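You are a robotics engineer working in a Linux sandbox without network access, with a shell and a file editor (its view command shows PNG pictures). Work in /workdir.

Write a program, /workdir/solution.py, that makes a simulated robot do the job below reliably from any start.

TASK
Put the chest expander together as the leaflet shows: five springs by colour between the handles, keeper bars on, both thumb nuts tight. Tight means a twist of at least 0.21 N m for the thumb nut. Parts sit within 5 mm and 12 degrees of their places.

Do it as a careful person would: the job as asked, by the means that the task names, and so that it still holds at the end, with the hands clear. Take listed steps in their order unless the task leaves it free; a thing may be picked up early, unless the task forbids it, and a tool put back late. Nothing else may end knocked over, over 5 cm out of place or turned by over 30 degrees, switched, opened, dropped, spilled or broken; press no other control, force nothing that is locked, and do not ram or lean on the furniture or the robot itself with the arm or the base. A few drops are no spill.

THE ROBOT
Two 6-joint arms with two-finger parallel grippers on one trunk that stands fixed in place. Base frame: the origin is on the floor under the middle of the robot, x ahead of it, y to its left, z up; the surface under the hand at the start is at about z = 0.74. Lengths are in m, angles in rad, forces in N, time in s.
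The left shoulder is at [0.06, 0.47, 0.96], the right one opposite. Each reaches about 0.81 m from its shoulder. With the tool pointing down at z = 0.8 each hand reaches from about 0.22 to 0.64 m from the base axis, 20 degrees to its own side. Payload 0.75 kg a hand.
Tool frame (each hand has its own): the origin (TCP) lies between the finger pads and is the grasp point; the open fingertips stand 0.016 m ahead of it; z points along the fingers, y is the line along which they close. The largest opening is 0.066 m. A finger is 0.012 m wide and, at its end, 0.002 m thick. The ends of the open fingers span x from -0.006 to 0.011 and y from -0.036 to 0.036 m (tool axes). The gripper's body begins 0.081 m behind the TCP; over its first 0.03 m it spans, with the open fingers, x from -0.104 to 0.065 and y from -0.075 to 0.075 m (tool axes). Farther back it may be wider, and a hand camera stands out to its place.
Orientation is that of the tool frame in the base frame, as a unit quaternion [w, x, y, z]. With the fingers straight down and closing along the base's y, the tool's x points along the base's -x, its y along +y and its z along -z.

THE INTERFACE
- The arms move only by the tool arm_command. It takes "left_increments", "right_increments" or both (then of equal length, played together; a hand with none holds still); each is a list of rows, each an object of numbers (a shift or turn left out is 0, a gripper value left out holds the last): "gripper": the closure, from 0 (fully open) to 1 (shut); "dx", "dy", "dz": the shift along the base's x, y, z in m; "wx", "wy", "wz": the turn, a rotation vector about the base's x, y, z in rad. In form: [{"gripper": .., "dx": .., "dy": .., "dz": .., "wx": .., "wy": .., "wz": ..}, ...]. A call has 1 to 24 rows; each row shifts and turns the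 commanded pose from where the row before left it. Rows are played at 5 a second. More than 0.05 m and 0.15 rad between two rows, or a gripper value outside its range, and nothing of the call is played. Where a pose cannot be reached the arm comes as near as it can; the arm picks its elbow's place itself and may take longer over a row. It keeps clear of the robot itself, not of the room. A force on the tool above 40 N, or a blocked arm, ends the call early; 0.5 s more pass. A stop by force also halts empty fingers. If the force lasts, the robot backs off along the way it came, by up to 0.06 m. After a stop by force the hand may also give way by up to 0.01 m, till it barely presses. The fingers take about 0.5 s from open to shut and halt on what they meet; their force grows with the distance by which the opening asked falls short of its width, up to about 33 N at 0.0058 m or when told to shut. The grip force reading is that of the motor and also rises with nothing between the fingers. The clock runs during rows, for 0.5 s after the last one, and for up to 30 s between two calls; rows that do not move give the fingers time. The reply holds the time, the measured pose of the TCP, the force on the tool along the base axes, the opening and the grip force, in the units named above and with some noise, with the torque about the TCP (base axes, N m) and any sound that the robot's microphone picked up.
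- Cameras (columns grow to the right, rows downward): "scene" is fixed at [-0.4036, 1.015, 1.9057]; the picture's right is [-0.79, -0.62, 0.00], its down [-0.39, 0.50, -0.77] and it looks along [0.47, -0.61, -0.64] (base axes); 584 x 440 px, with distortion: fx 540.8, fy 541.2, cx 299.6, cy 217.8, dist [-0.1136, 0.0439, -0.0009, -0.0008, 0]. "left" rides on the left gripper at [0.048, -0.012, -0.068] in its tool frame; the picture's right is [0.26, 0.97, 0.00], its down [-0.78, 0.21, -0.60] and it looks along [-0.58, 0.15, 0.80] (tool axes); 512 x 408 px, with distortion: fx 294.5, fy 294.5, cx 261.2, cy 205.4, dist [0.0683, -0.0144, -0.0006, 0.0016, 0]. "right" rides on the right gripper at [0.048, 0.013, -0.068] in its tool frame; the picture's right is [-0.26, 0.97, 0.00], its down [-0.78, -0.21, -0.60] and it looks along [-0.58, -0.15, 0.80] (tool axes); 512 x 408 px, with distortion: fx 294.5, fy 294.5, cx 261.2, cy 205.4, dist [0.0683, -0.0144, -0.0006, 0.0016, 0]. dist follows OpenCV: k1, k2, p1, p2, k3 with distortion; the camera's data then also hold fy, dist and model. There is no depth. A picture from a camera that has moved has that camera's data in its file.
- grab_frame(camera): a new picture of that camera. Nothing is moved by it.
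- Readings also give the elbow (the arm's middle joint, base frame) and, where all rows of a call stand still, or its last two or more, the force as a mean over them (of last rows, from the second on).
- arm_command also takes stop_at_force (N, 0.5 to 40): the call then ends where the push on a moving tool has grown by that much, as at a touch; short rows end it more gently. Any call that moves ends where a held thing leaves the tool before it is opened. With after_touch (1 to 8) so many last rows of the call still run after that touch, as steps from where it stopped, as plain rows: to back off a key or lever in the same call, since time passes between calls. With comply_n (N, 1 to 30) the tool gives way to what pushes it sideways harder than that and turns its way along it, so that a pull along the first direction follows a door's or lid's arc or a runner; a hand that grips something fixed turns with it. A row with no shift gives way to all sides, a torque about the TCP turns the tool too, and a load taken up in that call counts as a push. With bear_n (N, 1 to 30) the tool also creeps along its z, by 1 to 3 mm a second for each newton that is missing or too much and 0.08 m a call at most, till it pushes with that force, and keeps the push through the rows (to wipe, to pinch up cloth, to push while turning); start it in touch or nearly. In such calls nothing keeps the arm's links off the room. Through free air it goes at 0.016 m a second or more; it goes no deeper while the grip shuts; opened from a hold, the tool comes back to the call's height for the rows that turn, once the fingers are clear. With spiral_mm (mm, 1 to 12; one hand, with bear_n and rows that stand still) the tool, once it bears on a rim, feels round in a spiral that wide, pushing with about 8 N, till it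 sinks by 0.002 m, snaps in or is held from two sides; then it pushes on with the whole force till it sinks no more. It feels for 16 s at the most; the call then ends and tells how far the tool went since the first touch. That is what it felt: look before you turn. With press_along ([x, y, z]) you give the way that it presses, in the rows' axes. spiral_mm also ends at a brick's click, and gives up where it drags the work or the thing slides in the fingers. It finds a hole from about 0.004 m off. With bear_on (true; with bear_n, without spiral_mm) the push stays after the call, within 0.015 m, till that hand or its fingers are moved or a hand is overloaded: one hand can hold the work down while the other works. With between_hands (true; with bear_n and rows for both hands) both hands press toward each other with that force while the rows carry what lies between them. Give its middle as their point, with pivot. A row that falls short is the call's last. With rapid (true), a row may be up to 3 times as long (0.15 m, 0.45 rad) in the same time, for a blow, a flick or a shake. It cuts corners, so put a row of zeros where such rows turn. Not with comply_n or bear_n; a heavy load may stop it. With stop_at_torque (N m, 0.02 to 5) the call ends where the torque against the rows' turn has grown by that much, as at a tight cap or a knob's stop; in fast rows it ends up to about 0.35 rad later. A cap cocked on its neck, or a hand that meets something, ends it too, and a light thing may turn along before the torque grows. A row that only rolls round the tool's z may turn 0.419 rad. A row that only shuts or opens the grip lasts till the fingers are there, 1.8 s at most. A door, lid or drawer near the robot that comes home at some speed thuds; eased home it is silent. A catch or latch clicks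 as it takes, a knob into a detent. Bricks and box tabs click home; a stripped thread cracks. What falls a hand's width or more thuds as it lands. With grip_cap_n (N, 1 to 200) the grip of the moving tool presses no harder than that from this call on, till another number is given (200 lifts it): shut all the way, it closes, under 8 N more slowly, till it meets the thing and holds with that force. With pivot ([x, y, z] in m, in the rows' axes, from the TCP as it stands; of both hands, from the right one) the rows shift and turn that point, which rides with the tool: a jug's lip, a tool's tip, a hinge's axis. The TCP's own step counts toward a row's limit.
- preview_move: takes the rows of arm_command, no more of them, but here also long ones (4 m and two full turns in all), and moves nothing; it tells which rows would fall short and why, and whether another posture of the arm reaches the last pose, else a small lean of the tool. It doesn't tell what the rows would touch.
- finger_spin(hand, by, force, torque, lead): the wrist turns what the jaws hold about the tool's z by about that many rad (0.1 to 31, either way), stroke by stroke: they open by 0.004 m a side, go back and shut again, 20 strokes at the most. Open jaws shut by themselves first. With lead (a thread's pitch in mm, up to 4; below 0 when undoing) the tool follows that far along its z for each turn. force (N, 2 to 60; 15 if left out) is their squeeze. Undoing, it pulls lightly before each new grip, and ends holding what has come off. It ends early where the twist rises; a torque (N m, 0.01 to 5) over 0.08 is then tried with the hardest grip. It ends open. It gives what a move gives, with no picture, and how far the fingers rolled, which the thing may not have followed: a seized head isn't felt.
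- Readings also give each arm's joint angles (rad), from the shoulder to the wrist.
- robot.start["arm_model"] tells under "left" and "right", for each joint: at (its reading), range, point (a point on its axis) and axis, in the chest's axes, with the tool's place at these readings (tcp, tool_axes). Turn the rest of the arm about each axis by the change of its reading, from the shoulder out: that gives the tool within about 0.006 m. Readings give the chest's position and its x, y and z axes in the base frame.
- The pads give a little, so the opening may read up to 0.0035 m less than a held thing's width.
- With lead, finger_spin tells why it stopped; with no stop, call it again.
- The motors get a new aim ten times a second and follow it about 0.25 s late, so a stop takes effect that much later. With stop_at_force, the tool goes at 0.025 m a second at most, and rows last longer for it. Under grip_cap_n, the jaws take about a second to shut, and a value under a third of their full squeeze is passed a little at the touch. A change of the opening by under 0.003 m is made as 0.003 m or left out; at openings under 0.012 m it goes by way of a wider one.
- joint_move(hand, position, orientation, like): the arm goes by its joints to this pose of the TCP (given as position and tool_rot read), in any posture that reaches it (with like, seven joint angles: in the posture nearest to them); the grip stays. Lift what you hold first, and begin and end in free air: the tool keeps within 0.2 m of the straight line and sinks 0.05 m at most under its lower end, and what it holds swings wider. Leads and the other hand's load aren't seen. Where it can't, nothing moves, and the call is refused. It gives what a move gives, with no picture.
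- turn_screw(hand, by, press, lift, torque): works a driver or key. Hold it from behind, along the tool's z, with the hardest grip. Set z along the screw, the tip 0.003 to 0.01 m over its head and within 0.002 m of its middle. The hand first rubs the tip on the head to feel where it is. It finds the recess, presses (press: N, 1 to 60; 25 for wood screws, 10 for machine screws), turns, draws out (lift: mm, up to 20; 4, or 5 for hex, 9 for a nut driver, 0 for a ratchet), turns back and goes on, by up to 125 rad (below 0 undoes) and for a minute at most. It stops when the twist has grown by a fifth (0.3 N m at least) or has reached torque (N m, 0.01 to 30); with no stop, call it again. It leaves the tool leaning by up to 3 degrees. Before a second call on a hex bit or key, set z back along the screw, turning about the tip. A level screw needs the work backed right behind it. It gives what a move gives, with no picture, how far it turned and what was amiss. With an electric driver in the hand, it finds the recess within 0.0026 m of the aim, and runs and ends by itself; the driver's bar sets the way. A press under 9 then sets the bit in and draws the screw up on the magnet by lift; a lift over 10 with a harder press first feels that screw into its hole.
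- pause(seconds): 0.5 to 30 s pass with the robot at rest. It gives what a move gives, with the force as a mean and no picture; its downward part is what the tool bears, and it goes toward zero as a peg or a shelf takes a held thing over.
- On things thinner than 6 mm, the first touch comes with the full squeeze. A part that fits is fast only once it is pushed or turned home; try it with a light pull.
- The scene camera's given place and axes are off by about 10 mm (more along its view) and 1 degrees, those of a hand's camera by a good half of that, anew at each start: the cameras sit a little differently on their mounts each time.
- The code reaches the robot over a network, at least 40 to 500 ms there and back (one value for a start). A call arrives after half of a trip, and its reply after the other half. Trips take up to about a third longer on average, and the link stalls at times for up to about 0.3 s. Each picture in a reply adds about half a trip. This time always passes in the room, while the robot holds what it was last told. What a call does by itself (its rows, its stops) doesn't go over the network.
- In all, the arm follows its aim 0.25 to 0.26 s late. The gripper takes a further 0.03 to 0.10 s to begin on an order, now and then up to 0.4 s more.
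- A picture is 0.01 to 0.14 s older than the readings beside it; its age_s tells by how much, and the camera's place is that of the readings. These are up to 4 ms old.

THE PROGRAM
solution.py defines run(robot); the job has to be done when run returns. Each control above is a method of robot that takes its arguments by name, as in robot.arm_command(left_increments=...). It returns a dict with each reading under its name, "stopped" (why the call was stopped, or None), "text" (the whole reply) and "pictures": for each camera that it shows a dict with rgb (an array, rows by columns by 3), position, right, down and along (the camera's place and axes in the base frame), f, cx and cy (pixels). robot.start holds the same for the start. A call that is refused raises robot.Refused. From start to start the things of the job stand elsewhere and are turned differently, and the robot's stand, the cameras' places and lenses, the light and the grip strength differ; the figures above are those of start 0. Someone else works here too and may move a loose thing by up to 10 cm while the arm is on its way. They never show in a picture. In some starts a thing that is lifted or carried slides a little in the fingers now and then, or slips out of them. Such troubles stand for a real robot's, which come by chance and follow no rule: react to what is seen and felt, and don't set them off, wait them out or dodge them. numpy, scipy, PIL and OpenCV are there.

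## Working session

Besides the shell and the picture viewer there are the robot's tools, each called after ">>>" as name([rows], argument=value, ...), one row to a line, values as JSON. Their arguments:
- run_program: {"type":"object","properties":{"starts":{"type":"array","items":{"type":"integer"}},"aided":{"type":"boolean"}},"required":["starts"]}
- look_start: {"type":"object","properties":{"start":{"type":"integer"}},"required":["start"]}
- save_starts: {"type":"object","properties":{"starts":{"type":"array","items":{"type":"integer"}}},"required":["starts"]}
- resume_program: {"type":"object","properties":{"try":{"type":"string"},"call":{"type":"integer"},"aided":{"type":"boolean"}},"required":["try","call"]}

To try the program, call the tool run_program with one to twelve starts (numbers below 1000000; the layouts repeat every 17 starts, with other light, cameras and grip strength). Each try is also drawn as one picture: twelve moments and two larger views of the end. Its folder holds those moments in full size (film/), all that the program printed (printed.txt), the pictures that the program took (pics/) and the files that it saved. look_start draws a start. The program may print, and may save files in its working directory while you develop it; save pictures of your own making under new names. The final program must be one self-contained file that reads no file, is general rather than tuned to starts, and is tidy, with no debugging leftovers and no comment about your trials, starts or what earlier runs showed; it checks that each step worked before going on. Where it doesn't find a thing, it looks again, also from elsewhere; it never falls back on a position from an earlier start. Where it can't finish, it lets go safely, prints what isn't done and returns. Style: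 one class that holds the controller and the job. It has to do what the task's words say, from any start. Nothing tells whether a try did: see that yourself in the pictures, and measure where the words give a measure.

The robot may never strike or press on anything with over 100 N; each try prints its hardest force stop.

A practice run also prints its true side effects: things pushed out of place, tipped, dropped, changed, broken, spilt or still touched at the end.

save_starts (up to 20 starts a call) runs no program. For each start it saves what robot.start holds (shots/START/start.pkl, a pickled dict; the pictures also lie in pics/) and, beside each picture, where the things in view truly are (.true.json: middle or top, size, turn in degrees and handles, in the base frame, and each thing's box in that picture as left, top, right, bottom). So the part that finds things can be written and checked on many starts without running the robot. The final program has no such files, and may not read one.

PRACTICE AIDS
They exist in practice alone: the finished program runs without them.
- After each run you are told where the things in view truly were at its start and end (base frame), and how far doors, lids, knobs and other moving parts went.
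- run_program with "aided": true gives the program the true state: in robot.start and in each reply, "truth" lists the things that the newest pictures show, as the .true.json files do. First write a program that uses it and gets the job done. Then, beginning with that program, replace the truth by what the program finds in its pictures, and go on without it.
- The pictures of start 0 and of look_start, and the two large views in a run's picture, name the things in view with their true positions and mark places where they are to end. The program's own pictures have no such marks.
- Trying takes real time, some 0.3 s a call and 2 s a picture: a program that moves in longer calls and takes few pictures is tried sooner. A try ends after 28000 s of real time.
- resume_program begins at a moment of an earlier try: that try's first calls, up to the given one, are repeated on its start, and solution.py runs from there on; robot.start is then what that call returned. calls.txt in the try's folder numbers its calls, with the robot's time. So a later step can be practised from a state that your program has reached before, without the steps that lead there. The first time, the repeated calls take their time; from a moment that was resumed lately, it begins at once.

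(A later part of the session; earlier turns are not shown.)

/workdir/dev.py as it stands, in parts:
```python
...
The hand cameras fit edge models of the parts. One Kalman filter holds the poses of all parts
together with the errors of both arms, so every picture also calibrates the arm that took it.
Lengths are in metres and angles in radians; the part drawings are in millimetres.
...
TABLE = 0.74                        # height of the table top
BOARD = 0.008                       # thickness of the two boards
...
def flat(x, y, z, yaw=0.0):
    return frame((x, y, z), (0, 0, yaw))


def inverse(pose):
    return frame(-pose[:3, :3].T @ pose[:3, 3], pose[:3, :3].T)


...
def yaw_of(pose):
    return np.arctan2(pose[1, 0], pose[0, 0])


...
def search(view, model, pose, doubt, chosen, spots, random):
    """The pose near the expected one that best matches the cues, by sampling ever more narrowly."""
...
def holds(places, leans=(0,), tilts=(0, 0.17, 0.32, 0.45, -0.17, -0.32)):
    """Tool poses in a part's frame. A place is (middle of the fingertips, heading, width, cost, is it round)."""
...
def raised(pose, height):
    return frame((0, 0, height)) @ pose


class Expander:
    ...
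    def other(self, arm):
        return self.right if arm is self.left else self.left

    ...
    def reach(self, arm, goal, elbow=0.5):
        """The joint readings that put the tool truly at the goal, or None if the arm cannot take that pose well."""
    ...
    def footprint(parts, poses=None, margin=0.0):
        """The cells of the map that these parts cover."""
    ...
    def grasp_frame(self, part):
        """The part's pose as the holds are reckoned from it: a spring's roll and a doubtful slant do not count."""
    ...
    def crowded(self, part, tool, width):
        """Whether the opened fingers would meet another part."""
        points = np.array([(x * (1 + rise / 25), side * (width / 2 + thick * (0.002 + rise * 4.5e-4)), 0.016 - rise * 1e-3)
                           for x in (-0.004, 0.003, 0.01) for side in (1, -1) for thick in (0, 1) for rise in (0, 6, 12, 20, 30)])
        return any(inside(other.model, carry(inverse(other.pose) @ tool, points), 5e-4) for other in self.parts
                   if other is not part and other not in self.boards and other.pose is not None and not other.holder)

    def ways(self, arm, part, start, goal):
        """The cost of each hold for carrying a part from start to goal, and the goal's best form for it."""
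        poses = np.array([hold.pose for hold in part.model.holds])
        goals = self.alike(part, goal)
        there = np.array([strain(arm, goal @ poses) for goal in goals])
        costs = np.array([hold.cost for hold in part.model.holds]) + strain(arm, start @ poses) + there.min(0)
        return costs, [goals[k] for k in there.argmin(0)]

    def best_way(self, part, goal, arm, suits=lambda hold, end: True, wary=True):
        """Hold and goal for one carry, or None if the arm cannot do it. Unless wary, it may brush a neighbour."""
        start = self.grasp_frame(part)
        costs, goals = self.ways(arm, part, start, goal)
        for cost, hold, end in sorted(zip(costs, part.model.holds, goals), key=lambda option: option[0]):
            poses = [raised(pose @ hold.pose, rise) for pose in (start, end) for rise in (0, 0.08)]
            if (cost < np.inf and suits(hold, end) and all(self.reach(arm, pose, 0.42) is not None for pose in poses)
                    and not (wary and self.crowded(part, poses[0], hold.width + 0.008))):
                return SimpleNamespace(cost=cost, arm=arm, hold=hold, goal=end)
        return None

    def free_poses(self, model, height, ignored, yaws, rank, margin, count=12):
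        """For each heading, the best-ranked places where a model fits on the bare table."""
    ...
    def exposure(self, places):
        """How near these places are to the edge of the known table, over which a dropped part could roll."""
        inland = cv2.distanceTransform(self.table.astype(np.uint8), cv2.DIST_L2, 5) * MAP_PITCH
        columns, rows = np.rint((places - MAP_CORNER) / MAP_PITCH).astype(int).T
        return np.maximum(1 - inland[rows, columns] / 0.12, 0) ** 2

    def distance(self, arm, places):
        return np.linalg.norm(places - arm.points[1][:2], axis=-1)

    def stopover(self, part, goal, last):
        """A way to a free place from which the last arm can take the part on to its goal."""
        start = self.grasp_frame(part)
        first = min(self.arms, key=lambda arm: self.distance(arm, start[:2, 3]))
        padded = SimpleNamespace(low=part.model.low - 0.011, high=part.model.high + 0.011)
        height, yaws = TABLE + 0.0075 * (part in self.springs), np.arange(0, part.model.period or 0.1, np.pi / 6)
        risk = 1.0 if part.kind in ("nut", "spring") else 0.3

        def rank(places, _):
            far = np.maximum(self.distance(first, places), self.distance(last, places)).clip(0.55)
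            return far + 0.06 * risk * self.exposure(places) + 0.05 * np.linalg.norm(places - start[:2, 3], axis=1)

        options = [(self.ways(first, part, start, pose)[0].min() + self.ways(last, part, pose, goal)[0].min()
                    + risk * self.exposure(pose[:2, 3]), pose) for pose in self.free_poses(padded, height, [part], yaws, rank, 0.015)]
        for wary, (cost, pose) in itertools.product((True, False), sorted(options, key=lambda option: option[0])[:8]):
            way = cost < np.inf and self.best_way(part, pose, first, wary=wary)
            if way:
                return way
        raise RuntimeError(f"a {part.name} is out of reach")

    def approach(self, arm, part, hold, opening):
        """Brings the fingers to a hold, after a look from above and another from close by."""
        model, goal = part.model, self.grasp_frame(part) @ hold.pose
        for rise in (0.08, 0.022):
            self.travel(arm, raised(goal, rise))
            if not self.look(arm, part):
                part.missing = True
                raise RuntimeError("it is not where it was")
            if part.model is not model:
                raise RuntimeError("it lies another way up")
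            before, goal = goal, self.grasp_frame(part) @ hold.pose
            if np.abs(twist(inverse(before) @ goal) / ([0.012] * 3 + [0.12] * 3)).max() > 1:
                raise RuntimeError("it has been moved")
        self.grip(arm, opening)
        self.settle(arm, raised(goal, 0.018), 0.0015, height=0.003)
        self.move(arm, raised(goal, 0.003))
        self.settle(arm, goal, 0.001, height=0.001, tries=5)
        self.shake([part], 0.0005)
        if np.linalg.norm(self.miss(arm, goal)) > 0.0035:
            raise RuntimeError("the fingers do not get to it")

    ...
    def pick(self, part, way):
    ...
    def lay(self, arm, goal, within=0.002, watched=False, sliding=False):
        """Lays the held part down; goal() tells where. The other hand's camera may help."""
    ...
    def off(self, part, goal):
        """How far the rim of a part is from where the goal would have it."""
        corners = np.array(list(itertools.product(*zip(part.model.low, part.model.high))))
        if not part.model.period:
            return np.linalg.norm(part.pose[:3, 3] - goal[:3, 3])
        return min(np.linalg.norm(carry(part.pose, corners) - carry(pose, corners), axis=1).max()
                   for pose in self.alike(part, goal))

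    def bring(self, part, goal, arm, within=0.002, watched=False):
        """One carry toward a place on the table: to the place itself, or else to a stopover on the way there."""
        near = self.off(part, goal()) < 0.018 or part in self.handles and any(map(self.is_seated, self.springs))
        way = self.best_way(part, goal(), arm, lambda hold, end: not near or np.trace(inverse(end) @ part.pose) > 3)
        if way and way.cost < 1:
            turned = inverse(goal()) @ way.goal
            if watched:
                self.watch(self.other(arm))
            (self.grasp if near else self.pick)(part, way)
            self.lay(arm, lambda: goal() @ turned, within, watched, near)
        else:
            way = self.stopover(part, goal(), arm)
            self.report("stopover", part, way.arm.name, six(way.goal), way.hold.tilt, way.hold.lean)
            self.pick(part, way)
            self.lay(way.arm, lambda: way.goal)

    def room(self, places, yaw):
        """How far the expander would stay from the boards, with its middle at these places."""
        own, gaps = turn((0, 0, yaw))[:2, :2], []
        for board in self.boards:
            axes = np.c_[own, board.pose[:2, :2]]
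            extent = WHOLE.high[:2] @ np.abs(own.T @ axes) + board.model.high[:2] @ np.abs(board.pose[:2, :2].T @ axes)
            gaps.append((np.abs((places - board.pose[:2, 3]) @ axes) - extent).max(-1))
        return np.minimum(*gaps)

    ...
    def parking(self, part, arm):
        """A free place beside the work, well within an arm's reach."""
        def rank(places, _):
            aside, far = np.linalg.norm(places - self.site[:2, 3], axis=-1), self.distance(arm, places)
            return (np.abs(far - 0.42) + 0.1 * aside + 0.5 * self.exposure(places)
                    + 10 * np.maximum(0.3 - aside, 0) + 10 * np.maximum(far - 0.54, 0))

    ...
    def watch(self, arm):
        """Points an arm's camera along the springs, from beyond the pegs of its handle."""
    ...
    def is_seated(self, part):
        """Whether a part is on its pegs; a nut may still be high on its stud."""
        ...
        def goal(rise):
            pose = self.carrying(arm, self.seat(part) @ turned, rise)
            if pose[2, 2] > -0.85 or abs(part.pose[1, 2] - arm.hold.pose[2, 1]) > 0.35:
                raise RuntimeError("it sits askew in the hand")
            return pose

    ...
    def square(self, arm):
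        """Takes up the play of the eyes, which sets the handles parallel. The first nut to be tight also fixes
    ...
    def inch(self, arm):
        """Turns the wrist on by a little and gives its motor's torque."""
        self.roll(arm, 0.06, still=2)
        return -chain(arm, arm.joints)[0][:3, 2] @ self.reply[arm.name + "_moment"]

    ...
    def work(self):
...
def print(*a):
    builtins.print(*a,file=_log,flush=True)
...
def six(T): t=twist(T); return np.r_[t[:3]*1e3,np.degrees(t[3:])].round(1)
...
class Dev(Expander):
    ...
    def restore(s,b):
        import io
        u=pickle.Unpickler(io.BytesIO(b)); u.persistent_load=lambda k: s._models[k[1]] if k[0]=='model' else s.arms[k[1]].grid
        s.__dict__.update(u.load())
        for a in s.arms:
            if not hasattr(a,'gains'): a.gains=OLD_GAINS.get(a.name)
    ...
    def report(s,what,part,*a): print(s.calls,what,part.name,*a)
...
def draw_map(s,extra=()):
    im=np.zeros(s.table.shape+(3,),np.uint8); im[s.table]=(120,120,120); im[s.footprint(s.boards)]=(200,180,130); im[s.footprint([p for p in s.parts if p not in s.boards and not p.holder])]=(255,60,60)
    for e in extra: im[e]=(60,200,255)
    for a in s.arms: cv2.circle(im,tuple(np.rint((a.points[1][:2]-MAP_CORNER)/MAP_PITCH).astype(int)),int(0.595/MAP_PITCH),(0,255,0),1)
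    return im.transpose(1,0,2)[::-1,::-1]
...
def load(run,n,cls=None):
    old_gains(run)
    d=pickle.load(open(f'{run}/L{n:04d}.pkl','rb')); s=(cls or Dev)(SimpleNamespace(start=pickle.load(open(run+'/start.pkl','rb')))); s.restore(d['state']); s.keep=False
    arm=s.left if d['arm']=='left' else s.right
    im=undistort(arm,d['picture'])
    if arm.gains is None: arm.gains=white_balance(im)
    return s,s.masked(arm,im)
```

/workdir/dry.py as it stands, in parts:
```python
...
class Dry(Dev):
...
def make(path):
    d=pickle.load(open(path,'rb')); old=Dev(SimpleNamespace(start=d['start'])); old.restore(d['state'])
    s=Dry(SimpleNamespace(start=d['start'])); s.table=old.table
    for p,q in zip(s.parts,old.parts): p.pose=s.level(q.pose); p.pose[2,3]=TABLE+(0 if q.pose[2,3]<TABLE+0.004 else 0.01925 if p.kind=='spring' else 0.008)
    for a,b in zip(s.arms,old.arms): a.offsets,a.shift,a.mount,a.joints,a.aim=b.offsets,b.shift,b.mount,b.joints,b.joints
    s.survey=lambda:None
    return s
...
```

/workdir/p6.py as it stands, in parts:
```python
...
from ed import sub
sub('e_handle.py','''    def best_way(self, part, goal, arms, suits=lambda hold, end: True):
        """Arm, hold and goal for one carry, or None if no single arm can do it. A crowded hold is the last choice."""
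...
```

```bash
cd /workdir && cat t25.py | head -20; cat dry.py; cat > t53.py <<'E'
from dev import *
import builtins
d=pickle.load(open('runs/034_start237/M_240.pkl','rb')); s=Dev(SimpleNamespace(start=d['start'])); s.restore(d['state'])
k=s.right.keeper; spot=s.parking(k,s.right); builtins.print(six(spot),six(k.pose))
c,g=s.ways(s.right,k,s.grasp_frame(k),spot); o=np.argsort(c)[:8]
builtins.print([(round(c[i],2),k.model.holds[i].tilt,k.model.holds[i].lean) for i in o])
w=s.best_way(k,spot,s.right); builtins.print(w and (w.cost,w.hold.tilt,w.hold.lean))
cv2.imwrite('tmp/m.png',cv2.resize(draw_map(s,[s.footprint([k],[spot])])[...,::-1],None,fx=2.5,fy=2.5,interpolation=0))
E
OMP_NUM_THREADS=1 python3 t53.py
```

```text
import sys,glob,re
from dev import *
import dev
dev.print=lambda *a: None
def loadM(run,k=1):
    ms=sorted(int(x) for x in re.findall(r'M_(\d+)',' '.join(glob.glob(run+'/M_*.pkl'))))
    if len(ms)<=k: return None
    d=pickle.load(open(f'{run}/M_{ms[k]}.pkl','rb')); s=Dev(SimpleNamespace(start=d['start'])); s.restore(d['state']); s.reply=d['start']
    return s if s.site is not None else None
if __name__=='__main__':
  ims=[]
  for run in sorted(glob.glob('runs/02[24]_start*'),key=lambda r:int(r.split('start')[1])%17):
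    s=loadM(run)
    if not s: continue
    old=s.site; s.site=s.choose_site()
    d=[s.distance(a,carry(s.site,(a.side*0.12,0,0))[:2]) for a in s.arms]; g=[s.distance(a,carry(s.site,(a.side*0.205,0,0))[:2]) for a in s.arms]
    builtins.print(run[5:],int(run.split('start')[1])%17,six(old)[[0,1,5]],six(s.site)[[0,1,5]],mm(d),mm(g),[mm(s.distance(s.left,k.pose[:2,3])) for k in s.keepers])
    im=np.ascontiguousarray(draw_map(s,[s.footprint([SimpleNamespace(model=WHOLE)],[s.site])])[20:,40:-40]); cv2.putText(im,run[5:],(5,15),0,0.5,(255,255,255)); ims.append(im)
  while len(ims)%4: ims.append(ims[0]*0)
  cv2.imwrite('tmp/m.png',np.vstack([np.hstack(ims[i:i+4]) for i in range(0,len(ims),4)])[...,::-1])
import sys,json,io
from dev import *
import dev
class Dry(Dev):
    keep=False; verbose=False
    def call(s,control,**a):
        s.calls+=1
        for arm in s.arms:
            rows=a.get(arm.name+'_increments')
            if rows:
                if 'gripper' in rows[-1]:
                    w=s.OPEN*(1-rows[-1]['gripper']); arm.width=w if w>0.001 else s.next_width
                else: arm.joints=s.target if s.target is not None else arm.aim
        s.reply=dict(s.reply,stopped=None); return s.reply
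    def drive(s,arm,target,*a,**k):
        s.target=target; Expander.drive(s,arm,target,*a,**k); s.trace(arm); s.target=None
    def trace(s,arm): s.maxroll=max(getattr(s,'maxroll',0),abs(arm.joints[5])); s.minelb=min(getattr(s,'minelb',9),arm.joints[2])
    def grasp(s,part,way,*a): s.next_width=way.hold.width; print('    grasp',way.arm.name,part.name,'tilt',way.hold.tilt,'lean',way.hold.lean,'round',way.hold.round,'cost %.2f'%way.cost,six(part.pose)[[0,1,5]],'->',six(way.goal)[[0,1,5]]); super().grasp(part,way,*a)
    def look(s,arm,*w):
        s.calls+=2; s.looks+=1; s.view=SimpleNamespace(fits={id(p):1 for p in w})
        for p in w: p.missing=False
        return True
    def report(s,*a):
        if s.verbose: super().report(*a)
    def mark(s,n): pass
    def rest(s,arm): arm.adrift=False; super().rest(arm)
    def take_nut(s,arm,*a): s.next_width=0.026; arm.nut.pose[2,3]=max(arm.nut.pose[2,3]-0.001,0.762); return super().take_nut(arm,*a)
    def inch(s,arm): super().inch(arm); return 0.5 if arm.shut else 0.1
dev.finish=lambda s:None
def make(path):
    d=pickle.load(open(path,'rb')); old=Dev(SimpleNamespace(start=d['start'])); old.restore(d['state'])
    s=Dry(SimpleNamespace(start=d['start'])); s.table=old.table
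    for p,q in zip(s.parts,old.parts): p.pose=s.level(q.pose); p.pose[2,3]=TABLE+(0 if q.pose[2,3]<TABLE+0.004 else 0.01925 if p.kind=='spring' else 0.008)
    for a,b in zip(s.arms,old.arms): a.offsets,a.shift,a.mount,a.joints,a.aim=b.offsets,b.shift,b.mount,b.joints,b.joints
    s.survey=lambda:None
    return s
if __name__=='__main__':
  for path in sys.argv[1:]:
    print('=====',path); s=make(path); t=time.time()
    try:
        s.work()
    except Exception: traceback.print_exc()
    print('calls',s.calls,'looks',s.looks,'roll',s.maxroll,'elbow',s.minelb,'cpu',time.time()-t)
[ 472. -424.  740.    0.    0.   90.] [393.1  84.2 740.    0.   -0.  -29.5]
[(np.float64(0.46), 0.45, 0), (np.float64(0.55), 0.32, 0), (np.float64(1.06), 0.45, 0.15), (np.float64(1.08), 0.45, -0.15), (np.float64(1.15), 0.32, 0.15), (np.float64(1.16), 0.32, -0.15), (np.float64(1.58), 0.45, 0.28), (np.float64(1.61), 0.45, -0.28)]
(np.float64(1.148327564185335), 0.32, 0.15)
```

View /workdir/tmp/m.png

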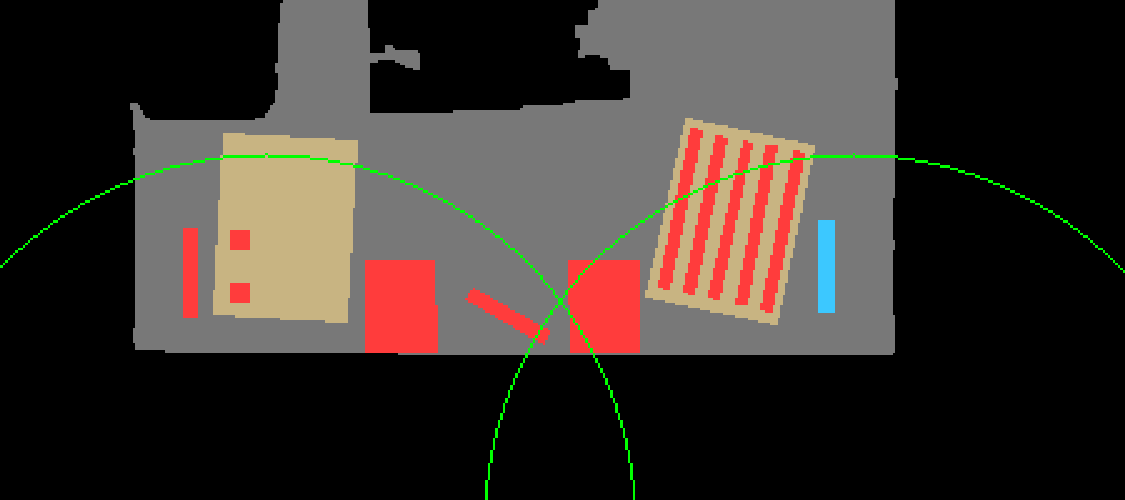

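```bash
cd /workdir && cat > t53.py <<'E'
from dev import *
import builtins
d=pickle.load(open('runs/034_start237/M_240.pkl','rb')); s=Dev(SimpleNamespace(start=d['start'])); s.restore(d['state'])
k=s.right.keeper; spot=s.parking(k,s.right); start=s.grasp_frame(k)
c,g=s.ways(s.right,k,start,spot); o=np.argsort(c)[:4]
for i in o:
    h=k.model.holds[i]
    builtins.print(round(c[i],2),h.tilt,h.lean,[None if (q:=s.reach(s.right,raised(p@h.pose,r),0.0)) is None else q.round(2) for p in (start,g[i]) for r in (0,0.08)], s.crowded(k,start@h.pose,h.width+0.008))
builtins.print(s.right.offsets.round(3), s.right.shift.round(4), s.right.limits.T)
E
OMP_NUM_THREADS=1 python3 t53.py
```

```text
0.46 0.45 0 [array([ 1.02,  1.01,  0.99,  0.05,  0.66, -0.02]), array([ 1.02,  0.88,  0.97,  0.05,  0.82, -0.01]), None, array([ 0.14,  0.21,  2.17, -0.17,  0.29,  0.35])] False
0.55 0.32 0 [array([ 1.02,  1.13,  0.73,  0.04,  0.94, -0.01]), array([ 1.02,  1.02,  0.67,  0.04,  1.11, -0.  ]), None, array([ 0.13,  0.26,  2.06, -0.06,  0.48,  0.23])] False
1.06 0.45 0.15 [array([ 1.07,  1.02,  0.99, -0.2 ,  0.67,  0.16]), array([ 1.07,  0.89,  0.97, -0.16,  0.82,  0.11]), None, array([ 0.22,  0.23,  2.15, -0.58,  0.38,  0.75])] False
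1.08 0.45 -0.15 [array([ 0.96,  1.02,  0.98,  0.29,  0.69, -0.18]), array([ 0.96,  0.89,  0.95,  0.25,  0.84, -0.13]), None, array([ 0.05,  0.21,  2.19,  0.41,  0.28, -0.22])] False
[ 0.003  0.001 -0.004 -0.027  0.03  -0.035] [-0.0036 -0.0004 -0.0014] [[-3.05433 -1.81514  0.03491 -3.05433 -1.8326  -3.05433]
 [ 3.05433  1.22173  3.10669  3.05433  2.19911  3.05433]]
```

```bash
cd /workdir && cat > e.py <<'E'
import sys; sys.path.insert(0,'/workdir'); from ed import sub
sub('e_handle.py','''    def best_way(self, part, goal, arm, suits=lambda hold, end: True, wary=True):
        """Hold and goal for one carry, or None if the arm cannot do it. Unless wary, it may brush a neighbour."""
        start = self.grasp_frame(part)
''','''    def best_way(self, part, goal, arm, suits=lambda hold, end: True, wary=True, start=None):
        """Hold and goal for one carry, or None if the arm cannot do it. Unless wary, it may brush a neighbour."""
        start = self.grasp_frame(part) if start is None else start
''')
s=open('/workdir/src/e_handle.py').read()
a=s.index('    def stopover('); b=s.index('    def approach(')
s=s[:a]+'''    def stopover(self, part, goal, first, last, limit):
        """A way for the first arm to a free place from which the last arm takes the part on at less than this cost."""
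        start = self.grasp_frame(part)
        padded = SimpleNamespace(low=part.model.low - 0.011, high=part.model.high + 0.011)
        height, yaws = TABLE + 0.0075 * (part in self.springs), np.arange(0, part.model.period or 0.1, np.pi / 6)
        risk = 1.0 if part.kind in ("nut", "spring") else 0.3

        def rank(places, _):
            far = np.maximum(self.distance(first, places), self.distance(last, places)).clip(0.55)
            return far + 0.06 * risk * self.exposure(places) + 0.05 * np.linalg.norm(places - start[:2, 3], axis=1)

        def cost(pose):
            carries = self.ways(first, part, start, pose)[0].min() + self.ways(last, part, pose, goal)[0].min()
            return carries + risk * self.exposure(pose[:2, 3])

        poses = [pose for pose in self.free_poses(padded, height, [part], yaws, rank, 0.015) if self.off(part, pose) > 0.02]
        for wary, pose in itertools.product((True, False), sorted(poses, key=cost)[:12]):
            way = self.best_way(part, pose, first, wary=wary)
            onward = way and self.best_way(part, goal, last, wary=wary, start=pose)
            if onward and onward.cost < limit:
                return way
        return None

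'''+s[b:]
a=s.index("        if way and way.cost < 1:"); b=s.index('    def room(')
s=s[:a]+'''        if not way or way.cost > 1:
            for first in sorted(self.arms, key=lambda first: self.distance(first, part.pose[:2, 3])):
                detour = self.stopover(part, goal(), first, arm, way.cost - 0.3 if way else np.inf)
                if detour:
                    self.report("stopover", part, first.name, six(detour.goal), detour.hold.tilt, detour.hold.lean)
                    self.pick(part, detour)
                    self.lay(first, lambda: detour.goal)
                    return
        if not way:
            raise RuntimeError(f"a {part.name} is out of reach")
        turned = inverse(goal()) @ way.goal
        if watched:
            self.watch(self.other(arm))
        (self.grasp if near else self.pick)(part, way)
        self.lay(arm, lambda: goal() @ turned, within, watched, near)

'''+s[b:]
s=s.replace("np.abs(far - 0.42)","np.abs(far - 0.49)")
open('/workdir/src/e_handle.py','w').write(s)
E
python3 e.py && python3 build.py && cat > t54.py <<'E'
import sys,glob,re,io,contextlib,builtins
import dry,dev
from dev import *
import numpy as np
rng=np.random.default_rng(int(sys.argv[1])); amp=float(sys.argv[2])
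for run in sys.argv[3:]:
    ms=sorted(int(x) for x in re.findall(r'M_(\d+)',' '.join(glob.glob(run+'/M_*.pkl'))))
    log=[]
    dev.print=dry.print=lambda *a: log.append(' '.join(map(str,a)))
    s=None
    for m in ms[1:4]:
        try:
            s=dry.make(f'{run}/M_{m}.pkl'); break
        except Exception: pass
    if s is None: builtins.print(run,'no state'); continue
    t=time.time()
    try: s.work()
    except Exception: traceback.print_exc()
    g=[l for l in log if 'grasp' in l]
    hard=[re.sub(r'\s+',' ',l)[7:75] for l in g if float(re.search(r'cost (\S+)',l).group(1))>0.9]
    builtins.print(run[5:],int(run.split('start')[1])%17,'grasps',len(g),'cpu %.0f'%(time.time()-t),log[-1][:60],set(l for l in log if 'Trouble' in l),hard,flush=True)
E
(OMP_NUM_THREADS=1 python3 t54.py 0 0 runs/034_start2[34]* > tmp/a.txt 2>&1 & OMP_NUM_THREADS=1 python3 t54.py 0 0 runs/034_start25* runs/028_start22* > tmp/b.txt 2>&1; wait); cat tmp/a.txt tmp/b.txt | cut -c1-260
```

```text
Traceback (most recent call last):
  File "/workdir/dev.py", line 2014, in attempt
    action()
    ~~~~~~^^
  File "/workdir/dev.py", line 2079, in next_step
    s.mark(str(s.calls)); finish(s); print('STEP',s.lap()); super().next_step(failures)
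                                                            ~~~~~~~~~~~~~~~~~^^^^^^^^^^
  File "/workdir/dev.py", line 2000, in next_step
    action()
    ~~~~~~^^
  File "/workdir/dev.py", line 1870, in fasten
    raise RuntimeError("the expander is out of square")
RuntimeError: the expander is out of square

During handling of the above exception, another exception occurred:

Traceback (most recent call last):
  File "/workdir/t54.py", line 17, in <module>
    try: s.work()
         ~~~~~~^^
  File "/workdir/dev.py", line 2005, in work
    failures = 0 if self.attempt(partial(self.next_step, failures)) else failures + 1
                    ~~~~~~~~~~~~^^^^^^^^^^^^^^^^^^^^^^^^^^^^^^^^^^^
  File "/workdir/dev.py", line 2015, in attempt
    except (RuntimeError, self.robot.Refused) as trouble:
                          ^^^^^^^^^^^^^^^^^^
AttributeError: 'types.SimpleNamespace' object has no attribute 'Refused'
034_start237 16 grasps 17 cpu 6     grasp right handle tilt 0 lean 0 round True cost 0.17 [4 set() []
Traceback (most recent call last):
  File "/workdir/dev.py", line 2014, in attempt
    action()
    ~~~~~~^^
  File "/workdir/dev.py", line 2079, in next_step
    s.mark(str(s.calls)); finish(s); print('STEP',s.lap()); super().next_step(failures)
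                                                            ~~~~~~~~~~~~~~~~~^^^^^^^^^^
  File "/workdir/dev.py", line 2000, in next_step
    action()
    ~~~~~~^^
  File "/workdir/dev.py", line 1870, in fasten
    raise RuntimeError("the expander is out of square")
RuntimeError: the expander is out of square

During handling of the above exception, another exception occurred:

Traceback (most recent call last):
  File "/workdir/t54.py", line 17, in <module>
    try: s.work()
         ~~~~~~^^
  File "/workdir/dev.py", line 2005, in work
    failures = 0 if self.attempt(partial(self.next_step, failures)) else failures + 1
                    ~~~~~~~~~~~~^^^^^^^^^^^^^^^^^^^^^^^^^^^^^^^^^^^
  File "/workdir/dev.py", line 2015, in attempt
    except (RuntimeError, self.robot.Refused) as trouble:
                          ^^^^^^^^^^^^^^^^^^
AttributeError: 'types.SimpleNamespace' object has no attribute 'Refused'
034_start239 1 grasps 17 cpu 5     grasp right handle tilt 0 lean 0 round True cost 0.17 [4 set() []
Traceback (most recent call last):
  File "/workdir/dev.py", line 2014, in attempt
    action()
    ~~~~~~^^
  File "/workdir/dev.py", line 2079, in next_step
    s.mark(str(s.calls)); finish(s); print('STEP',s.lap()); super().next_step(failures)
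                                                            ~~~~~~~~~~~~~~~~~^^^^^^^^^^
  File "/workdir/dev.py", line 2000, in next_step
    action()
    ~~~~~~^^
  File "/workdir/dev.py", line 1870, in fasten
    raise RuntimeError("the expander is out of square")
RuntimeError: the expander is out of square

During handling of the above exception, another exception occurred:

Traceback (most recent call last):
  File "/workdir/t54.py", line 17, in <module>
    try: s.work()
         ~~~~~~^^
  File "/workdir/dev.py", line 2005, in work
    failures = 0 if self.attempt(partial(self.next_step, failures)) else failures + 1
                    ~~~~~~~~~~~~^^^^^^^^^^^^^^^^^^^^^^^^^^^^^^^^^^^
  File "/workdir/dev.py", line 2015, in attempt
    except (RuntimeError, self.robot.Refused) as trouble:
                          ^^^^^^^^^^^^^^^^^^
AttributeError: 'types.SimpleNamespace' object has no attribute 'Refused'
034_start240 2 grasps 18 cpu 6     grasp right handle tilt 0 lean 0 round True cost 0.17 [4 set() []
Traceback (most recent call last):
  File "/workdir/dev.py", line 2014, in attempt
    action()
    ~~~~~~^^
  File "/workdir/dev.py", line 2079, in next_step
    s.mark(str(s.calls)); finish(s); print('STEP',s.lap()); super().next_step(failures)
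                                                            ~~~~~~~~~~~~~~~~~^^^^^^^^^^
  File "/workdir/dev.py", line 2000, in next_step
    action()
    ~~~~~~^^
  File "/workdir/dev.py", line 1870, in fasten
    raise RuntimeError("the expander is out of square")
RuntimeError: the expander is out of square

During handling of the above exception, another exception occurred:

Traceback (most recent call last):
  File "/workdir/t54.py", line 17, in <module>
    try: s.work()
         ~~~~~~^^
  File "/workdir/dev.py", line 2005, in work
    failures = 0 if self.attempt(partial(self.next_step, failures)) else failures + 1
                    ~~~~~~~~~~~~^^^^^^^^^^^^^^^^^^^^^^^^^^^^^^^^^^^
  File "/workdir/dev.py", line 2015, in attempt
    except (RuntimeError, self.robot.Refused) as trouble:
                          ^^^^^^^^^^^^^^^^^^
AttributeError: 'types.SimpleNamespace' object has no attribute 'Refused'
034_start242 4 grasps 19 cpu 9     grasp right handle tilt 0 lean 0 round True cost 0.18 [3 set() []
Traceback (most recent call last):
  File "/workdir/dev.py", line 2014, in attempt
    action()
    ~~~~~~^^
  File "/workdir/dev.py", line 2079, in next_step
    s.mark(str(s.calls)); finish(s); print('STEP',s.lap()); super().next_step(failures)
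                                                            ~~~~~~~~~~~~~~~~~^^^^^^^^^^
  File "/workdir/dev.py", line 2000, in next_step
    action()
    ~~~~~~^^
  File "/workdir/dev.py", line 1870, in fasten
    raise RuntimeError("the expander is out of square")
RuntimeError: the expander is out of square

During handling of the above exception, another exception occurred:

Traceback (most recent call last):
  File "/workdir/t54.py", line 17, in <module>
    try: s.work()
         ~~~~~~^^
  File "/workdir/dev.py", line 2005, in work
    failures = 0 if self.attempt(partial(self.next_step, failures)) else failures + 1
                    ~~~~~~~~~~~~^^^^^^^^^^^^^^^^^^^^^^^^^^^^^^^^^^^
  File "/workdir/dev.py", line 2015, in attempt
    except (RuntimeError, self.robot.Refused) as trouble:
                          ^^^^^^^^^^^^^^^^^^
AttributeError: 'types.SimpleNamespace' object has no attribute 'Refused'
034_start243 5 grasps 17 cpu 6     grasp right handle tilt 0 lean 0 round True cost 0.18 [  set() []
Traceback (most recent call last):
  File "/workdir/dev.py", line 2014, in attempt
    action()
    ~~~~~~^^
  File "/workdir/dev.py", line 2079, in next_step
    s.mark(str(s.calls)); finish(s); print('STEP',s.lap()); super().next_step(failures)
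                                                            ~~~~~~~~~~~~~~~~~^^^^^^^^^^
  File "/workdir/dev.py", line 2000, in next_step
    action()
    ~~~~~~^^
  File "/workdir/dev.py", line 1870, in fasten
    raise RuntimeError("the expander is out of square")
RuntimeError: the expander is out of square

During handling of the above exception, another exception occurred:

Traceback (most recent call last):
  File "/workdir/t54.py", line 17, in <module>
    try: s.work()
         ~~~~~~^^
  File "/workdir/dev.py", line 2005, in work
    failures = 0 if self.attempt(partial(self.next_step, failures)) else failures + 1
                    ~~~~~~~~~~~~^^^^^^^^^^^^^^^^^^^^^^^^^^^^^^^^^^^
  File "/workdir/dev.py", line 2015, in attempt
    except (RuntimeError, self.robot.Refused) as trouble:
                          ^^^^^^^^^^^^^^^^^^
AttributeError: 'types.SimpleNamespace' object has no attribute 'Refused'
034_start244 6 grasps 18 cpu 6     grasp right handle tilt 0 lean 0 round True cost 0.17 [4 set() ['left keeper bar tilt 0 lean -0.28 round False cost 1.39 [694.8 378.8']
Traceback (most recent call last):
  File "/workdir/dev.py", line 2014, in attempt
    action()
    ~~~~~~^^
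  File "/workdir/dev.py", line 2079, in next_step
    s.mark(str(s.calls)); finish(s); print('STEP',s.lap()); super().next_step(failures)
                                                            ~~~~~~~~~~~~~~~~~^^^^^^^^^^
  File "/workdir/dev.py", line 2000, in next_step
    action()
    ~~~~~~^^
  File "/workdir/dev.py", line 1870, in fasten
    raise RuntimeError("the expander is out of square")
RuntimeError: the expander is out of square

During handling of the above exception, another exception occurred:

Traceback (most recent call last):
  File "/workdir/t54.py", line 17, in <module>
    try: s.work()
         ~~~~~~^^
  File "/workdir/dev.py", line 2005, in work
    failures = 0 if self.attempt(partial(self.next_step, failures)) else failures + 1
                    ~~~~~~~~~~~~^^^^^^^^^^^^^^^^^^^^^^^^^^^^^^^^^^^
  File "/workdir/dev.py", line 2015, in attempt
    except (RuntimeError, self.robot.Refused) as trouble:
                          ^^^^^^^^^^^^^^^^^^
AttributeError: 'types.SimpleNamespace' object has no attribute 'Refused'
034_start245 7 grasps 17 cpu 5     grasp right handle tilt 0 lean 0 round True cost 0.19 [3 set() []
Traceback (most recent call last):
  File "/workdir/dev.py", line 2014, in attempt
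    action()
    ~~~~~~^^
  File "/workdir/dev.py", line 2079, in next_step
    s.mark(str(s.calls)); finish(s); print('STEP',s.lap()); super().next_step(failures)
                                                            ~~~~~~~~~~~~~~~~~^^^^^^^^^^
  File "/workdir/dev.py", line 2000, in next_step
    action()
    ~~~~~~^^
  File "/workdir/dev.py", line 1870, in fasten
    raise RuntimeError("the expander is out of square")
RuntimeError: the expander is out of square

During handling of the above exception, another exception occurred:

Traceback (most recent call last):
  File "/workdir/t54.py", line 17, in <module>
    try: s.work()
         ~~~~~~^^
  File "/workdir/dev.py", line 2005, in work
    failures = 0 if self.attempt(partial(self.next_step, failures)) else failures + 1
                    ~~~~~~~~~~~~^^^^^^^^^^^^^^^^^^^^^^^^^^^^^^^^^^^
  File "/workdir/dev.py", line 2015, in attempt
    except (RuntimeError, self.robot.Refused) as trouble:
                          ^^^^^^^^^^^^^^^^^^
AttributeError: 'types.SimpleNamespace' object has no attribute 'Refused'
runs/034_start246 no state
034_start248 10 grasps 16 cpu 6     grasp right handle tilt 0 lean 0 round True cost 0.18 [3 set() []
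Traceback (most recent call last):
  File "/workdir/dev.py", line 2014, in attempt
    action()
    ~~~~~~^^
  File "/workdir/dev.py", line 2079, in next_step
    s.mark(str(s.calls)); finish(s); print('STEP',s.lap()); super().next_step(failures)
                                                            ~~~~~~~~~~~~~~~~~^^^^^^^^^^
  File "/workdir/dev.py", line 2000, in next_step
    action()
    ~~~~~~^^
  File "/workdir/dev.py", line 1870, in fasten
    raise RuntimeError("the expander is out of square")
RuntimeError: the expander is out of square

During handling of the above exception, another exception occurred:

Traceback (most recent call last):
  File "/workdir/t54.py", line 17, in <module>
    try: s.work()
         ~~~~~~^^
  File "/workdir/dev.py", line 2005, in work
    failures = 0 if self.attempt(partial(self.next_step, failures)) else failures + 1
                    ~~~~~~~~~~~~^^^^^^^^^^^^^^^^^^^^^^^^^^^^^^^^^^^
  File "/workdir/dev.py", line 2015, in attempt
    except (RuntimeError, self.robot.Refused) as trouble:
                          ^^^^^^^^^^^^^^^^^^
AttributeError: 'types.SimpleNamespace' object has no attribute 'Refused'
034_start250 12 grasps 18 cpu 9     grasp right handle tilt 0 lean 0 round True cost 0.16 [  set() []
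Traceback (most recent call last):
  File "/workdir/dev.py", line 2014, in attempt
    action()
    ~~~~~~^^
  File "/workdir/dev.py", line 2079, in next_step
    s.mark(str(s.calls)); finish(s); print('STEP',s.lap()); super().next_step(failures)
                                                            ~~~~~~~~~~~~~~~~~^^^^^^^^^^
  File "/workdir/dev.py", line 2000, in next_step
    action()
    ~~~~~~^^
  File "/workdir/dev.py", line 1870, in fasten
    raise RuntimeError("the expander is out of square")
RuntimeError: the expander is out of square

During handling of the above exception, another exception occurred:

Traceback (most recent call last):
  File "/workdir/t54.py", line 17, in <module>
    try: s.work()
         ~~~~~~^^
  File "/workdir/dev.py", line 2005, in work
    failures = 0 if self.attempt(partial(self.next_step, failures)) else failures + 1
                    ~~~~~~~~~~~~^^^^^^^^^^^^^^^^^^^^^^^^^^^^^^^^^^^
  File "/workdir/dev.py", line 2015, in attempt
    except (RuntimeError, self.robot.Refused) as trouble:
                          ^^^^^^^^^^^^^^^^^^
AttributeError: 'types.SimpleNamespace' object has no attribute 'Refused'
runs/034_start251 no state
034_start252 14 grasps 17 cpu 6     grasp right handle tilt 0 lean 0 round True cost 0.18 [3 set() []
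Traceback (most recent call last):
  File "/workdir/dev.py", line 2014, in attempt
    action()
    ~~~~~~^^
  File "/workdir/dev.py", line 2079, in next_step
    s.mark(str(s.calls)); finish(s); print('STEP',s.lap()); super().next_step(failures)
                                                            ~~~~~~~~~~~~~~~~~^^^^^^^^^^
  File "/workdir/dev.py", line 2000, in next_step
    action()
    ~~~~~~^^
  File "/workdir/dev.py", line 1870, in fasten
    raise RuntimeError("the expander is out of square")
RuntimeError: the expander is out of square

During handling of the above exception, another exception occurred:

Traceback (most recent call last):
  File "/workdir/t54.py", line 17, in <module>
    try: s.work()
         ~~~~~~^^
  File "/workdir/dev.py", line 2005, in work
    failures = 0 if self.attempt(partial(self.next_step, failures)) else failures + 1
                    ~~~~~~~~~~~~^^^^^^^^^^^^^^^^^^^^^^^^^^^^^^^^^^^
  File "/workdir/dev.py", line 2015, in attempt
    except (RuntimeError, self.robot.Refused) as trouble:
                          ^^^^^^^^^^^^^^^^^^
AttributeError: 'types.SimpleNamespace' object has no attribute 'Refused'
028_start221 0 grasps 18 cpu 8     grasp right handle tilt 0 lean 0 round True cost 0.16 [  set() []
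Traceback (most recent call last):
  File "/workdir/dev.py", line 2014, in attempt
    action()
    ~~~~~~^^
  File "/workdir/dev.py", line 2079, in next_step
    s.mark(str(s.calls)); finish(s); print('STEP',s.lap()); super().next_step(failures)
                                                            ~~~~~~~~~~~~~~~~~^^^^^^^^^^
  File "/workdir/dev.py", line 2000, in next_step
    action()
    ~~~~~~^^
  File "/workdir/dev.py", line 1870, in fasten
    raise RuntimeError("the expander is out of square")
RuntimeError: the expander is out of square

During handling of the above exception, another exception occurred:

Traceback (most recent call last):
  File "/workdir/t54.py", line 17, in <module>
    try: s.work()
         ~~~~~~^^
  File "/workdir/dev.py", line 2005, in work
    failures = 0 if self.attempt(partial(self.next_step, failures)) else failures + 1
                    ~~~~~~~~~~~~^^^^^^^^^^^^^^^^^^^^^^^^^^^^^^^^^^^
  File "/workdir/dev.py", line 2015, in attempt
    except (RuntimeError, self.robot.Refused) as trouble:
                          ^^^^^^^^^^^^^^^^^^
AttributeError: 'types.SimpleNamespace' object has no attribute 'Refused'
028_start223 2 grasps 19 cpu 8     grasp right handle tilt 0 lean 0 round True cost 0.17 [4 set() []
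Traceback (most recent call last):
  File "/workdir/dev.py", line 2014, in attempt
    action()
    ~~~~~~^^
  File "/workdir/dev.py", line 2079, in next_step
    s.mark(str(s.calls)); finish(s); print('STEP',s.lap()); super().next_step(failures)
                                                            ~~~~~~~~~~~~~~~~~^^^^^^^^^^
  File "/workdir/dev.py", line 2000, in next_step
    action()
    ~~~~~~^^
  File "/workdir/dev.py", line 1870, in fasten
    raise RuntimeError("the expander is out of square")
RuntimeError: the expander is out of square

During handling of the above exception, another exception occurred:

Traceback (most recent call last):
  File "/workdir/t54.py", line 17, in <module>
    try: s.work()
         ~~~~~~^^
  File "/workdir/dev.py", line 2005, in work
    failures = 0 if self.attempt(partial(self.next_step, failures)) else failures + 1
                    ~~~~~~~~~~~~^^^^^^^^^^^^^^^^^^^^^^^^^^^^^^^^^^^
  File "/workdir/dev.py", line 2015, in attempt
    except (RuntimeError, self.robot.Refused) as trouble:
                          ^^^^^^^^^^^^^^^^^^
AttributeError: 'types.SimpleNamespace' object has no attribute 'Refused'
028_start224 3 grasps 18 cpu 8     grasp right handle tilt 0 lean 0 round True cost 0.17 [  set() []
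Traceback (most recent call last):
  File "/workdir/dev.py", line 2014, in attempt
    action()
    ~~~~~~^^
  File "/workdir/dev.py", line 2079, in next_step
    s.mark(str(s.calls)); finish(s); print('STEP',s.lap()); super().next_step(failures)
                                                            ~~~~~~~~~~~~~~~~~^^^^^^^^^^
  File "/workdir/dev.py", line 2000, in next_step
    action()
    ~~~~~~^^
  File "/workdir/dev.py", line 1870, in fasten
    raise RuntimeError("the expander is out of square")
RuntimeError: the expander is out of square

During handling of the above exception, another exception occurred:

Traceback (most recent call last):
  File "/workdir/t54.py", line 17, in <module>
    try: s.work()
         ~~~~~~^^
  File "/workdir/dev.py", line 2005, in work
    failures = 0 if self.attempt(partial(self.next_step, failures)) else failures + 1
                    ~~~~~~~~~~~~^^^^^^^^^^^^^^^^^^^^^^^^^^^^^^^^^^^
  File "/workdir/dev.py", line 2015, in attempt
    except (RuntimeError, self.robot.Refused) as trouble:
                          ^^^^^^^^^^^^^^^^^^
AttributeError: 'types.SimpleNamespace' object has no attribute 'Refused'
028_start225 4 grasps 17 cpu 6     grasp right handle tilt 0 lean 0 round True cost 0.18 [3 set() []
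Traceback (most recent call last):
  File "/workdir/dev.py", line 2014, in attempt
    action()
    ~~~~~~^^
  File "/workdir/dev.py", line 2079, in next_step
    s.mark(str(s.calls)); finish(s); print('STEP',s.lap()); super().next_step(failures)
                                                            ~~~~~~~~~~~~~~~~~^^^^^^^^^^
  File "/workdir/dev.py", line 2000, in next_step
    action()
    ~~~~~~^^
  File "/workdir/dev.py", line 1870, in fasten
    raise RuntimeError("the expander is out of square")
RuntimeError: the expander is out of square

During handling of the above exception, another exception occurred:

Traceback (most recent call last):
  File "/workdir/t54.py", line 17, in <module>
    try: s.work()
         ~~~~~~^^
  File "/workdir/dev.py", line 2005, in work
    failures = 0 if self.attempt(partial(self.next_step, failures)) else failures + 1
                    ~~~~~~~~~~~~^^^^^^^^^^^^^^^^^^^^^^^^^^^^^^^^^^^
  File "/workdir/dev.py", line 2015, in attempt
    except (RuntimeError, self.robot.Refused) as trouble:
                          ^^^^^^^^^^^^^^^^^^
AttributeError: 'types.SimpleNamespace' object has no attribute 'Refused'
028_start227 6 grasps 19 cpu 6     grasp right handle tilt 0 lean 0 round True cost 0.17 [4 set() ['left keeper bar tilt 0 lean -0.28 round False cost 1.39 [695.4 381.8']
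Traceback (most recent call last):
  File "/workdir/dev.py", line 2014, in attempt
    action()
    ~~~~~~^^
  File "/workdir/dev.py", line 2079, in next_step
    s.mark(str(s.calls)); finish(s); print('STEP',s.lap()); super().next_step(failures)
                                                            ~~~~~~~~~~~~~~~~~^^^^^^^^^^
  File "/workdir/dev.py", line 2000, in next_step
    action()
    ~~~~~~^^
  File "/workdir/dev.py", line 1870, in fasten
    raise RuntimeError("the expander is out of square")
RuntimeError: the expander is out of square

During handling of the above exception, another exception occurred:

Traceback (most recent call last):
  File "/workdir/t54.py", line 17, in <module>
    try: s.work()
         ~~~~~~^^
  File "/workdir/dev.py", line 2005, in work
    failures = 0 if self.attempt(partial(self.next_step, failures)) else failures + 1
                    ~~~~~~~~~~~~^^^^^^^^^^^^^^^^^^^^^^^^^^^^^^^^^^^
  File "/workdir/dev.py", line 2015, in attempt
    except (RuntimeError, self.robot.Refused) as trouble:
                          ^^^^^^^^^^^^^^^^^^
AttributeError: 'types.SimpleNamespace' object has no attribute 'Refused'
028_start229 8 grasps 17 cpu 5     grasp right handle tilt 0 lean 0 round True cost 0.17 [4 set() []
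```

```bash
cd /workdir && python3 - <<'E'
s=open('dry.py').read()
s=s.replace("    def inch(s,arm)","    def square(s,arm): s.leeway=1; return 0.0\n    def inch(s,arm)")
s=s.replace("s=Dry(SimpleNamespace(start=d['start']));","s=Dry(SimpleNamespace(start=d['start'],Refused=KeyError)); old.site+0;")
open('dry.py','w').write(s)
E
cat > t54.py <<'E'
import sys,glob,re,io,contextlib,builtins
import dry,dev
from dev import *
import numpy as np
def state(run):
    ms=sorted(int(x) for x in re.findall(r'M_(\d+)',' '.join(glob.glob(run+'/M_*.pkl'))))
    for m in ms[1:4]:
        try: return dry.make(f'{run}/M_{m}.pkl')
        except TypeError: pass
def shove(s,part,rng,reach,log):
    others=[p for p in s.parts if p is not part and p not in s.boards]
    for _ in range(200):
        a=rng.uniform(0,6.28); d=rng.uniform(0.01,reach); xy=part.pose[:2,3]+d*np.array([np.cos(a),np.sin(a)])
        pose=flat(*xy,TABLE,yaw_of(part.pose)+rng.uniform(-1,1)*(0.6 if reach<0.11 else 3.14))
        f=s.footprint([part],[pose]); b=s.footprint(s.boards)
        if (f&~s.table).any() or (f&s.footprint(others,margin=0.004)).any(): continue
        if (f&b).any():
            if (f&~b).any() or (part in s.springs)!=(f&s.footprint(s.boards[1:])).any(): continue
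            pose[2,3]+=0.01925 if part in s.springs else BOARD
        elif part in s.springs: pose[2,3]+=0.0075
        if min(s.distance(a,xy) for a in s.arms)>0.72: continue
        part.pose=pose; log.append(f'SHOVE {part.name} {six(pose)[[0,1,5]]}'); return
def trial(run,seed,verbose=False):
    rng=np.random.default_rng(seed); log=[]
    dev.print=dry.print=lambda *a: log.append(' '.join(map(str,a)))
    s=state(run)
    if s is None: return
    if seed:
        when=set(rng.integers(1,12,size=2)); count=[0]; step0=s.next_step
        for a in s.arms: a.offsets=rng.normal(size=6)*[0.004,0.004,0.004,0.03,0.03,0.03]
        def next_step(f):
            count[0]+=1
            if count[0] in when and not any(a.part for a in s.arms):
                loose=[p for p in s.parts if p not in s.boards and (p in s.handles and not any(map(s.is_seated,s.springs)) or p not in s.handles and not s.is_seated(p))]
                shove(s,loose[rng.integers(len(loose))],rng,0.1 if rng.random()<0.6 else 0.3,log)
            step0(f)
        s.next_step=next_step
    t=time.time()
    try: s.work()
    except Exception as e: log.append('EXC '+repr(e)+traceback.format_exc()[-300:])
    g=[l for l in log if 'grasp' in l]; tr=sorted(set(l[9:] for l in log if 'Trouble' in l))
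    if verbose: builtins.print('\n'.join(l for l in log if not l.startswith('STEP')))
    ok='together' in log[-1]
    builtins.print(run[5:],int(run.split('start')[1])%17,'seed',seed,'ok' if ok else 'FAIL '+log[-1][:50],'grasps',len(g),'cpu %.0f'%(time.time()-t),tr,[l[6:] for l in log if 'SHOVE' in l] if not ok or tr or len(g)>27 else '',flush=True)
if __name__=='__main__':
    for seed in eval(sys.argv[1]):
        for k,run in enumerate(sys.argv[2:]): trial(run,seed and seed*100+k)
E
A="runs/028_start221 runs/034_start239 runs/034_start240 runs/028_start224 runs/034_start242 runs/034_start243 runs/034_start244 runs/034_start245 runs/028_start229"
B="runs/028_start230 runs/034_start248 runs/028_start232 runs/034_start250 runs/027_start217 runs/034_start252 runs/028_start236 runs/034_start237"
echo "$A" > tmp/A; echo "$B" > tmp/B
(OMP_NUM_THREADS=1 python3 t54.py "range(6)" $A > tmp/a.txt 2>&1 & OMP_NUM_THREADS=1 python3 t54.py "range(6)" $B > tmp/b.txt 2>&1; wait); cat tmp/a.txt tmp/b.txt | wc -l; cat tmp/a.txt tmp/b.txt | grep -v "\[\] $" | cut -c1-260 | head -40
```

```text
102
028_start229 8 seed 108 FAIL EXC AttributeError("'types.SimpleNamespace' object grasps 0 cpu 0 [] []
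028_start221 0 seed 200 FAIL EXC AttributeError("'types.SimpleNamespace' object grasps 0 cpu 0 [] []
028_start221 0 seed 300 FAIL EXC AttributeError("'types.SimpleNamespace' object grasps 0 cpu 0 [] []
034_start244 6 seed 306 FAIL EXC AttributeError("'types.SimpleNamespace' object grasps 0 cpu 0 [] []
034_start244 6 seed 406 FAIL EXC AttributeError("'types.SimpleNamespace' object grasps 0 cpu 0 [] []
034_start242 4 seed 504 FAIL EXC AttributeError("'types.SimpleNamespace' object grasps 0 cpu 0 [] []
028_start232 11 seed 102 FAIL EXC TypeError("'NoneType' object is not subscripta grasps 11 cpu 5 ['a yellow spring is out of reach'] ['thumb nut [ 603.7  603.3 -160.4]', 'yellow spring [584.9 -87.1 121.5]']
028_start230 9 seed 200 FAIL EXC AttributeError("'types.SimpleNamespace' object grasps 0 cpu 0 [] []
028_start230 9 seed 300 FAIL EXC AttributeError("'types.SimpleNamespace' object grasps 0 cpu 0 [] []
028_start236 15 seed 306 FAIL EXC AttributeError("'types.SimpleNamespace' object grasps 0 cpu 0 [] []
034_start252 14 seed 405 FAIL EXC TypeError("'NoneType' object is not subscripta grasps 11 cpu 4 ['a yellow spring is out of reach'] ['blue spring [ 478.5 -312.8  164.5]', 'yellow spring [ 662.3 -108.   -48.5]']
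028_start236 15 seed 406 FAIL EXC AttributeError("'types.SimpleNamespace' object grasps 0 cpu 0 [] []
027_start217 13 seed 504 FAIL EXC AttributeError("'types.SimpleNamespace' object grasps 0 cpu 0 [] []
034_start252 14 seed 505 FAIL EXC TypeError("'NoneType' object is not subscripta grasps 10 cpu 4 ['a yellow spring is out of reach'] ['keeper bar [585.6 445.   -6.2]', 'yellow spring [ 720.8 -254.8  -72.7]']
```

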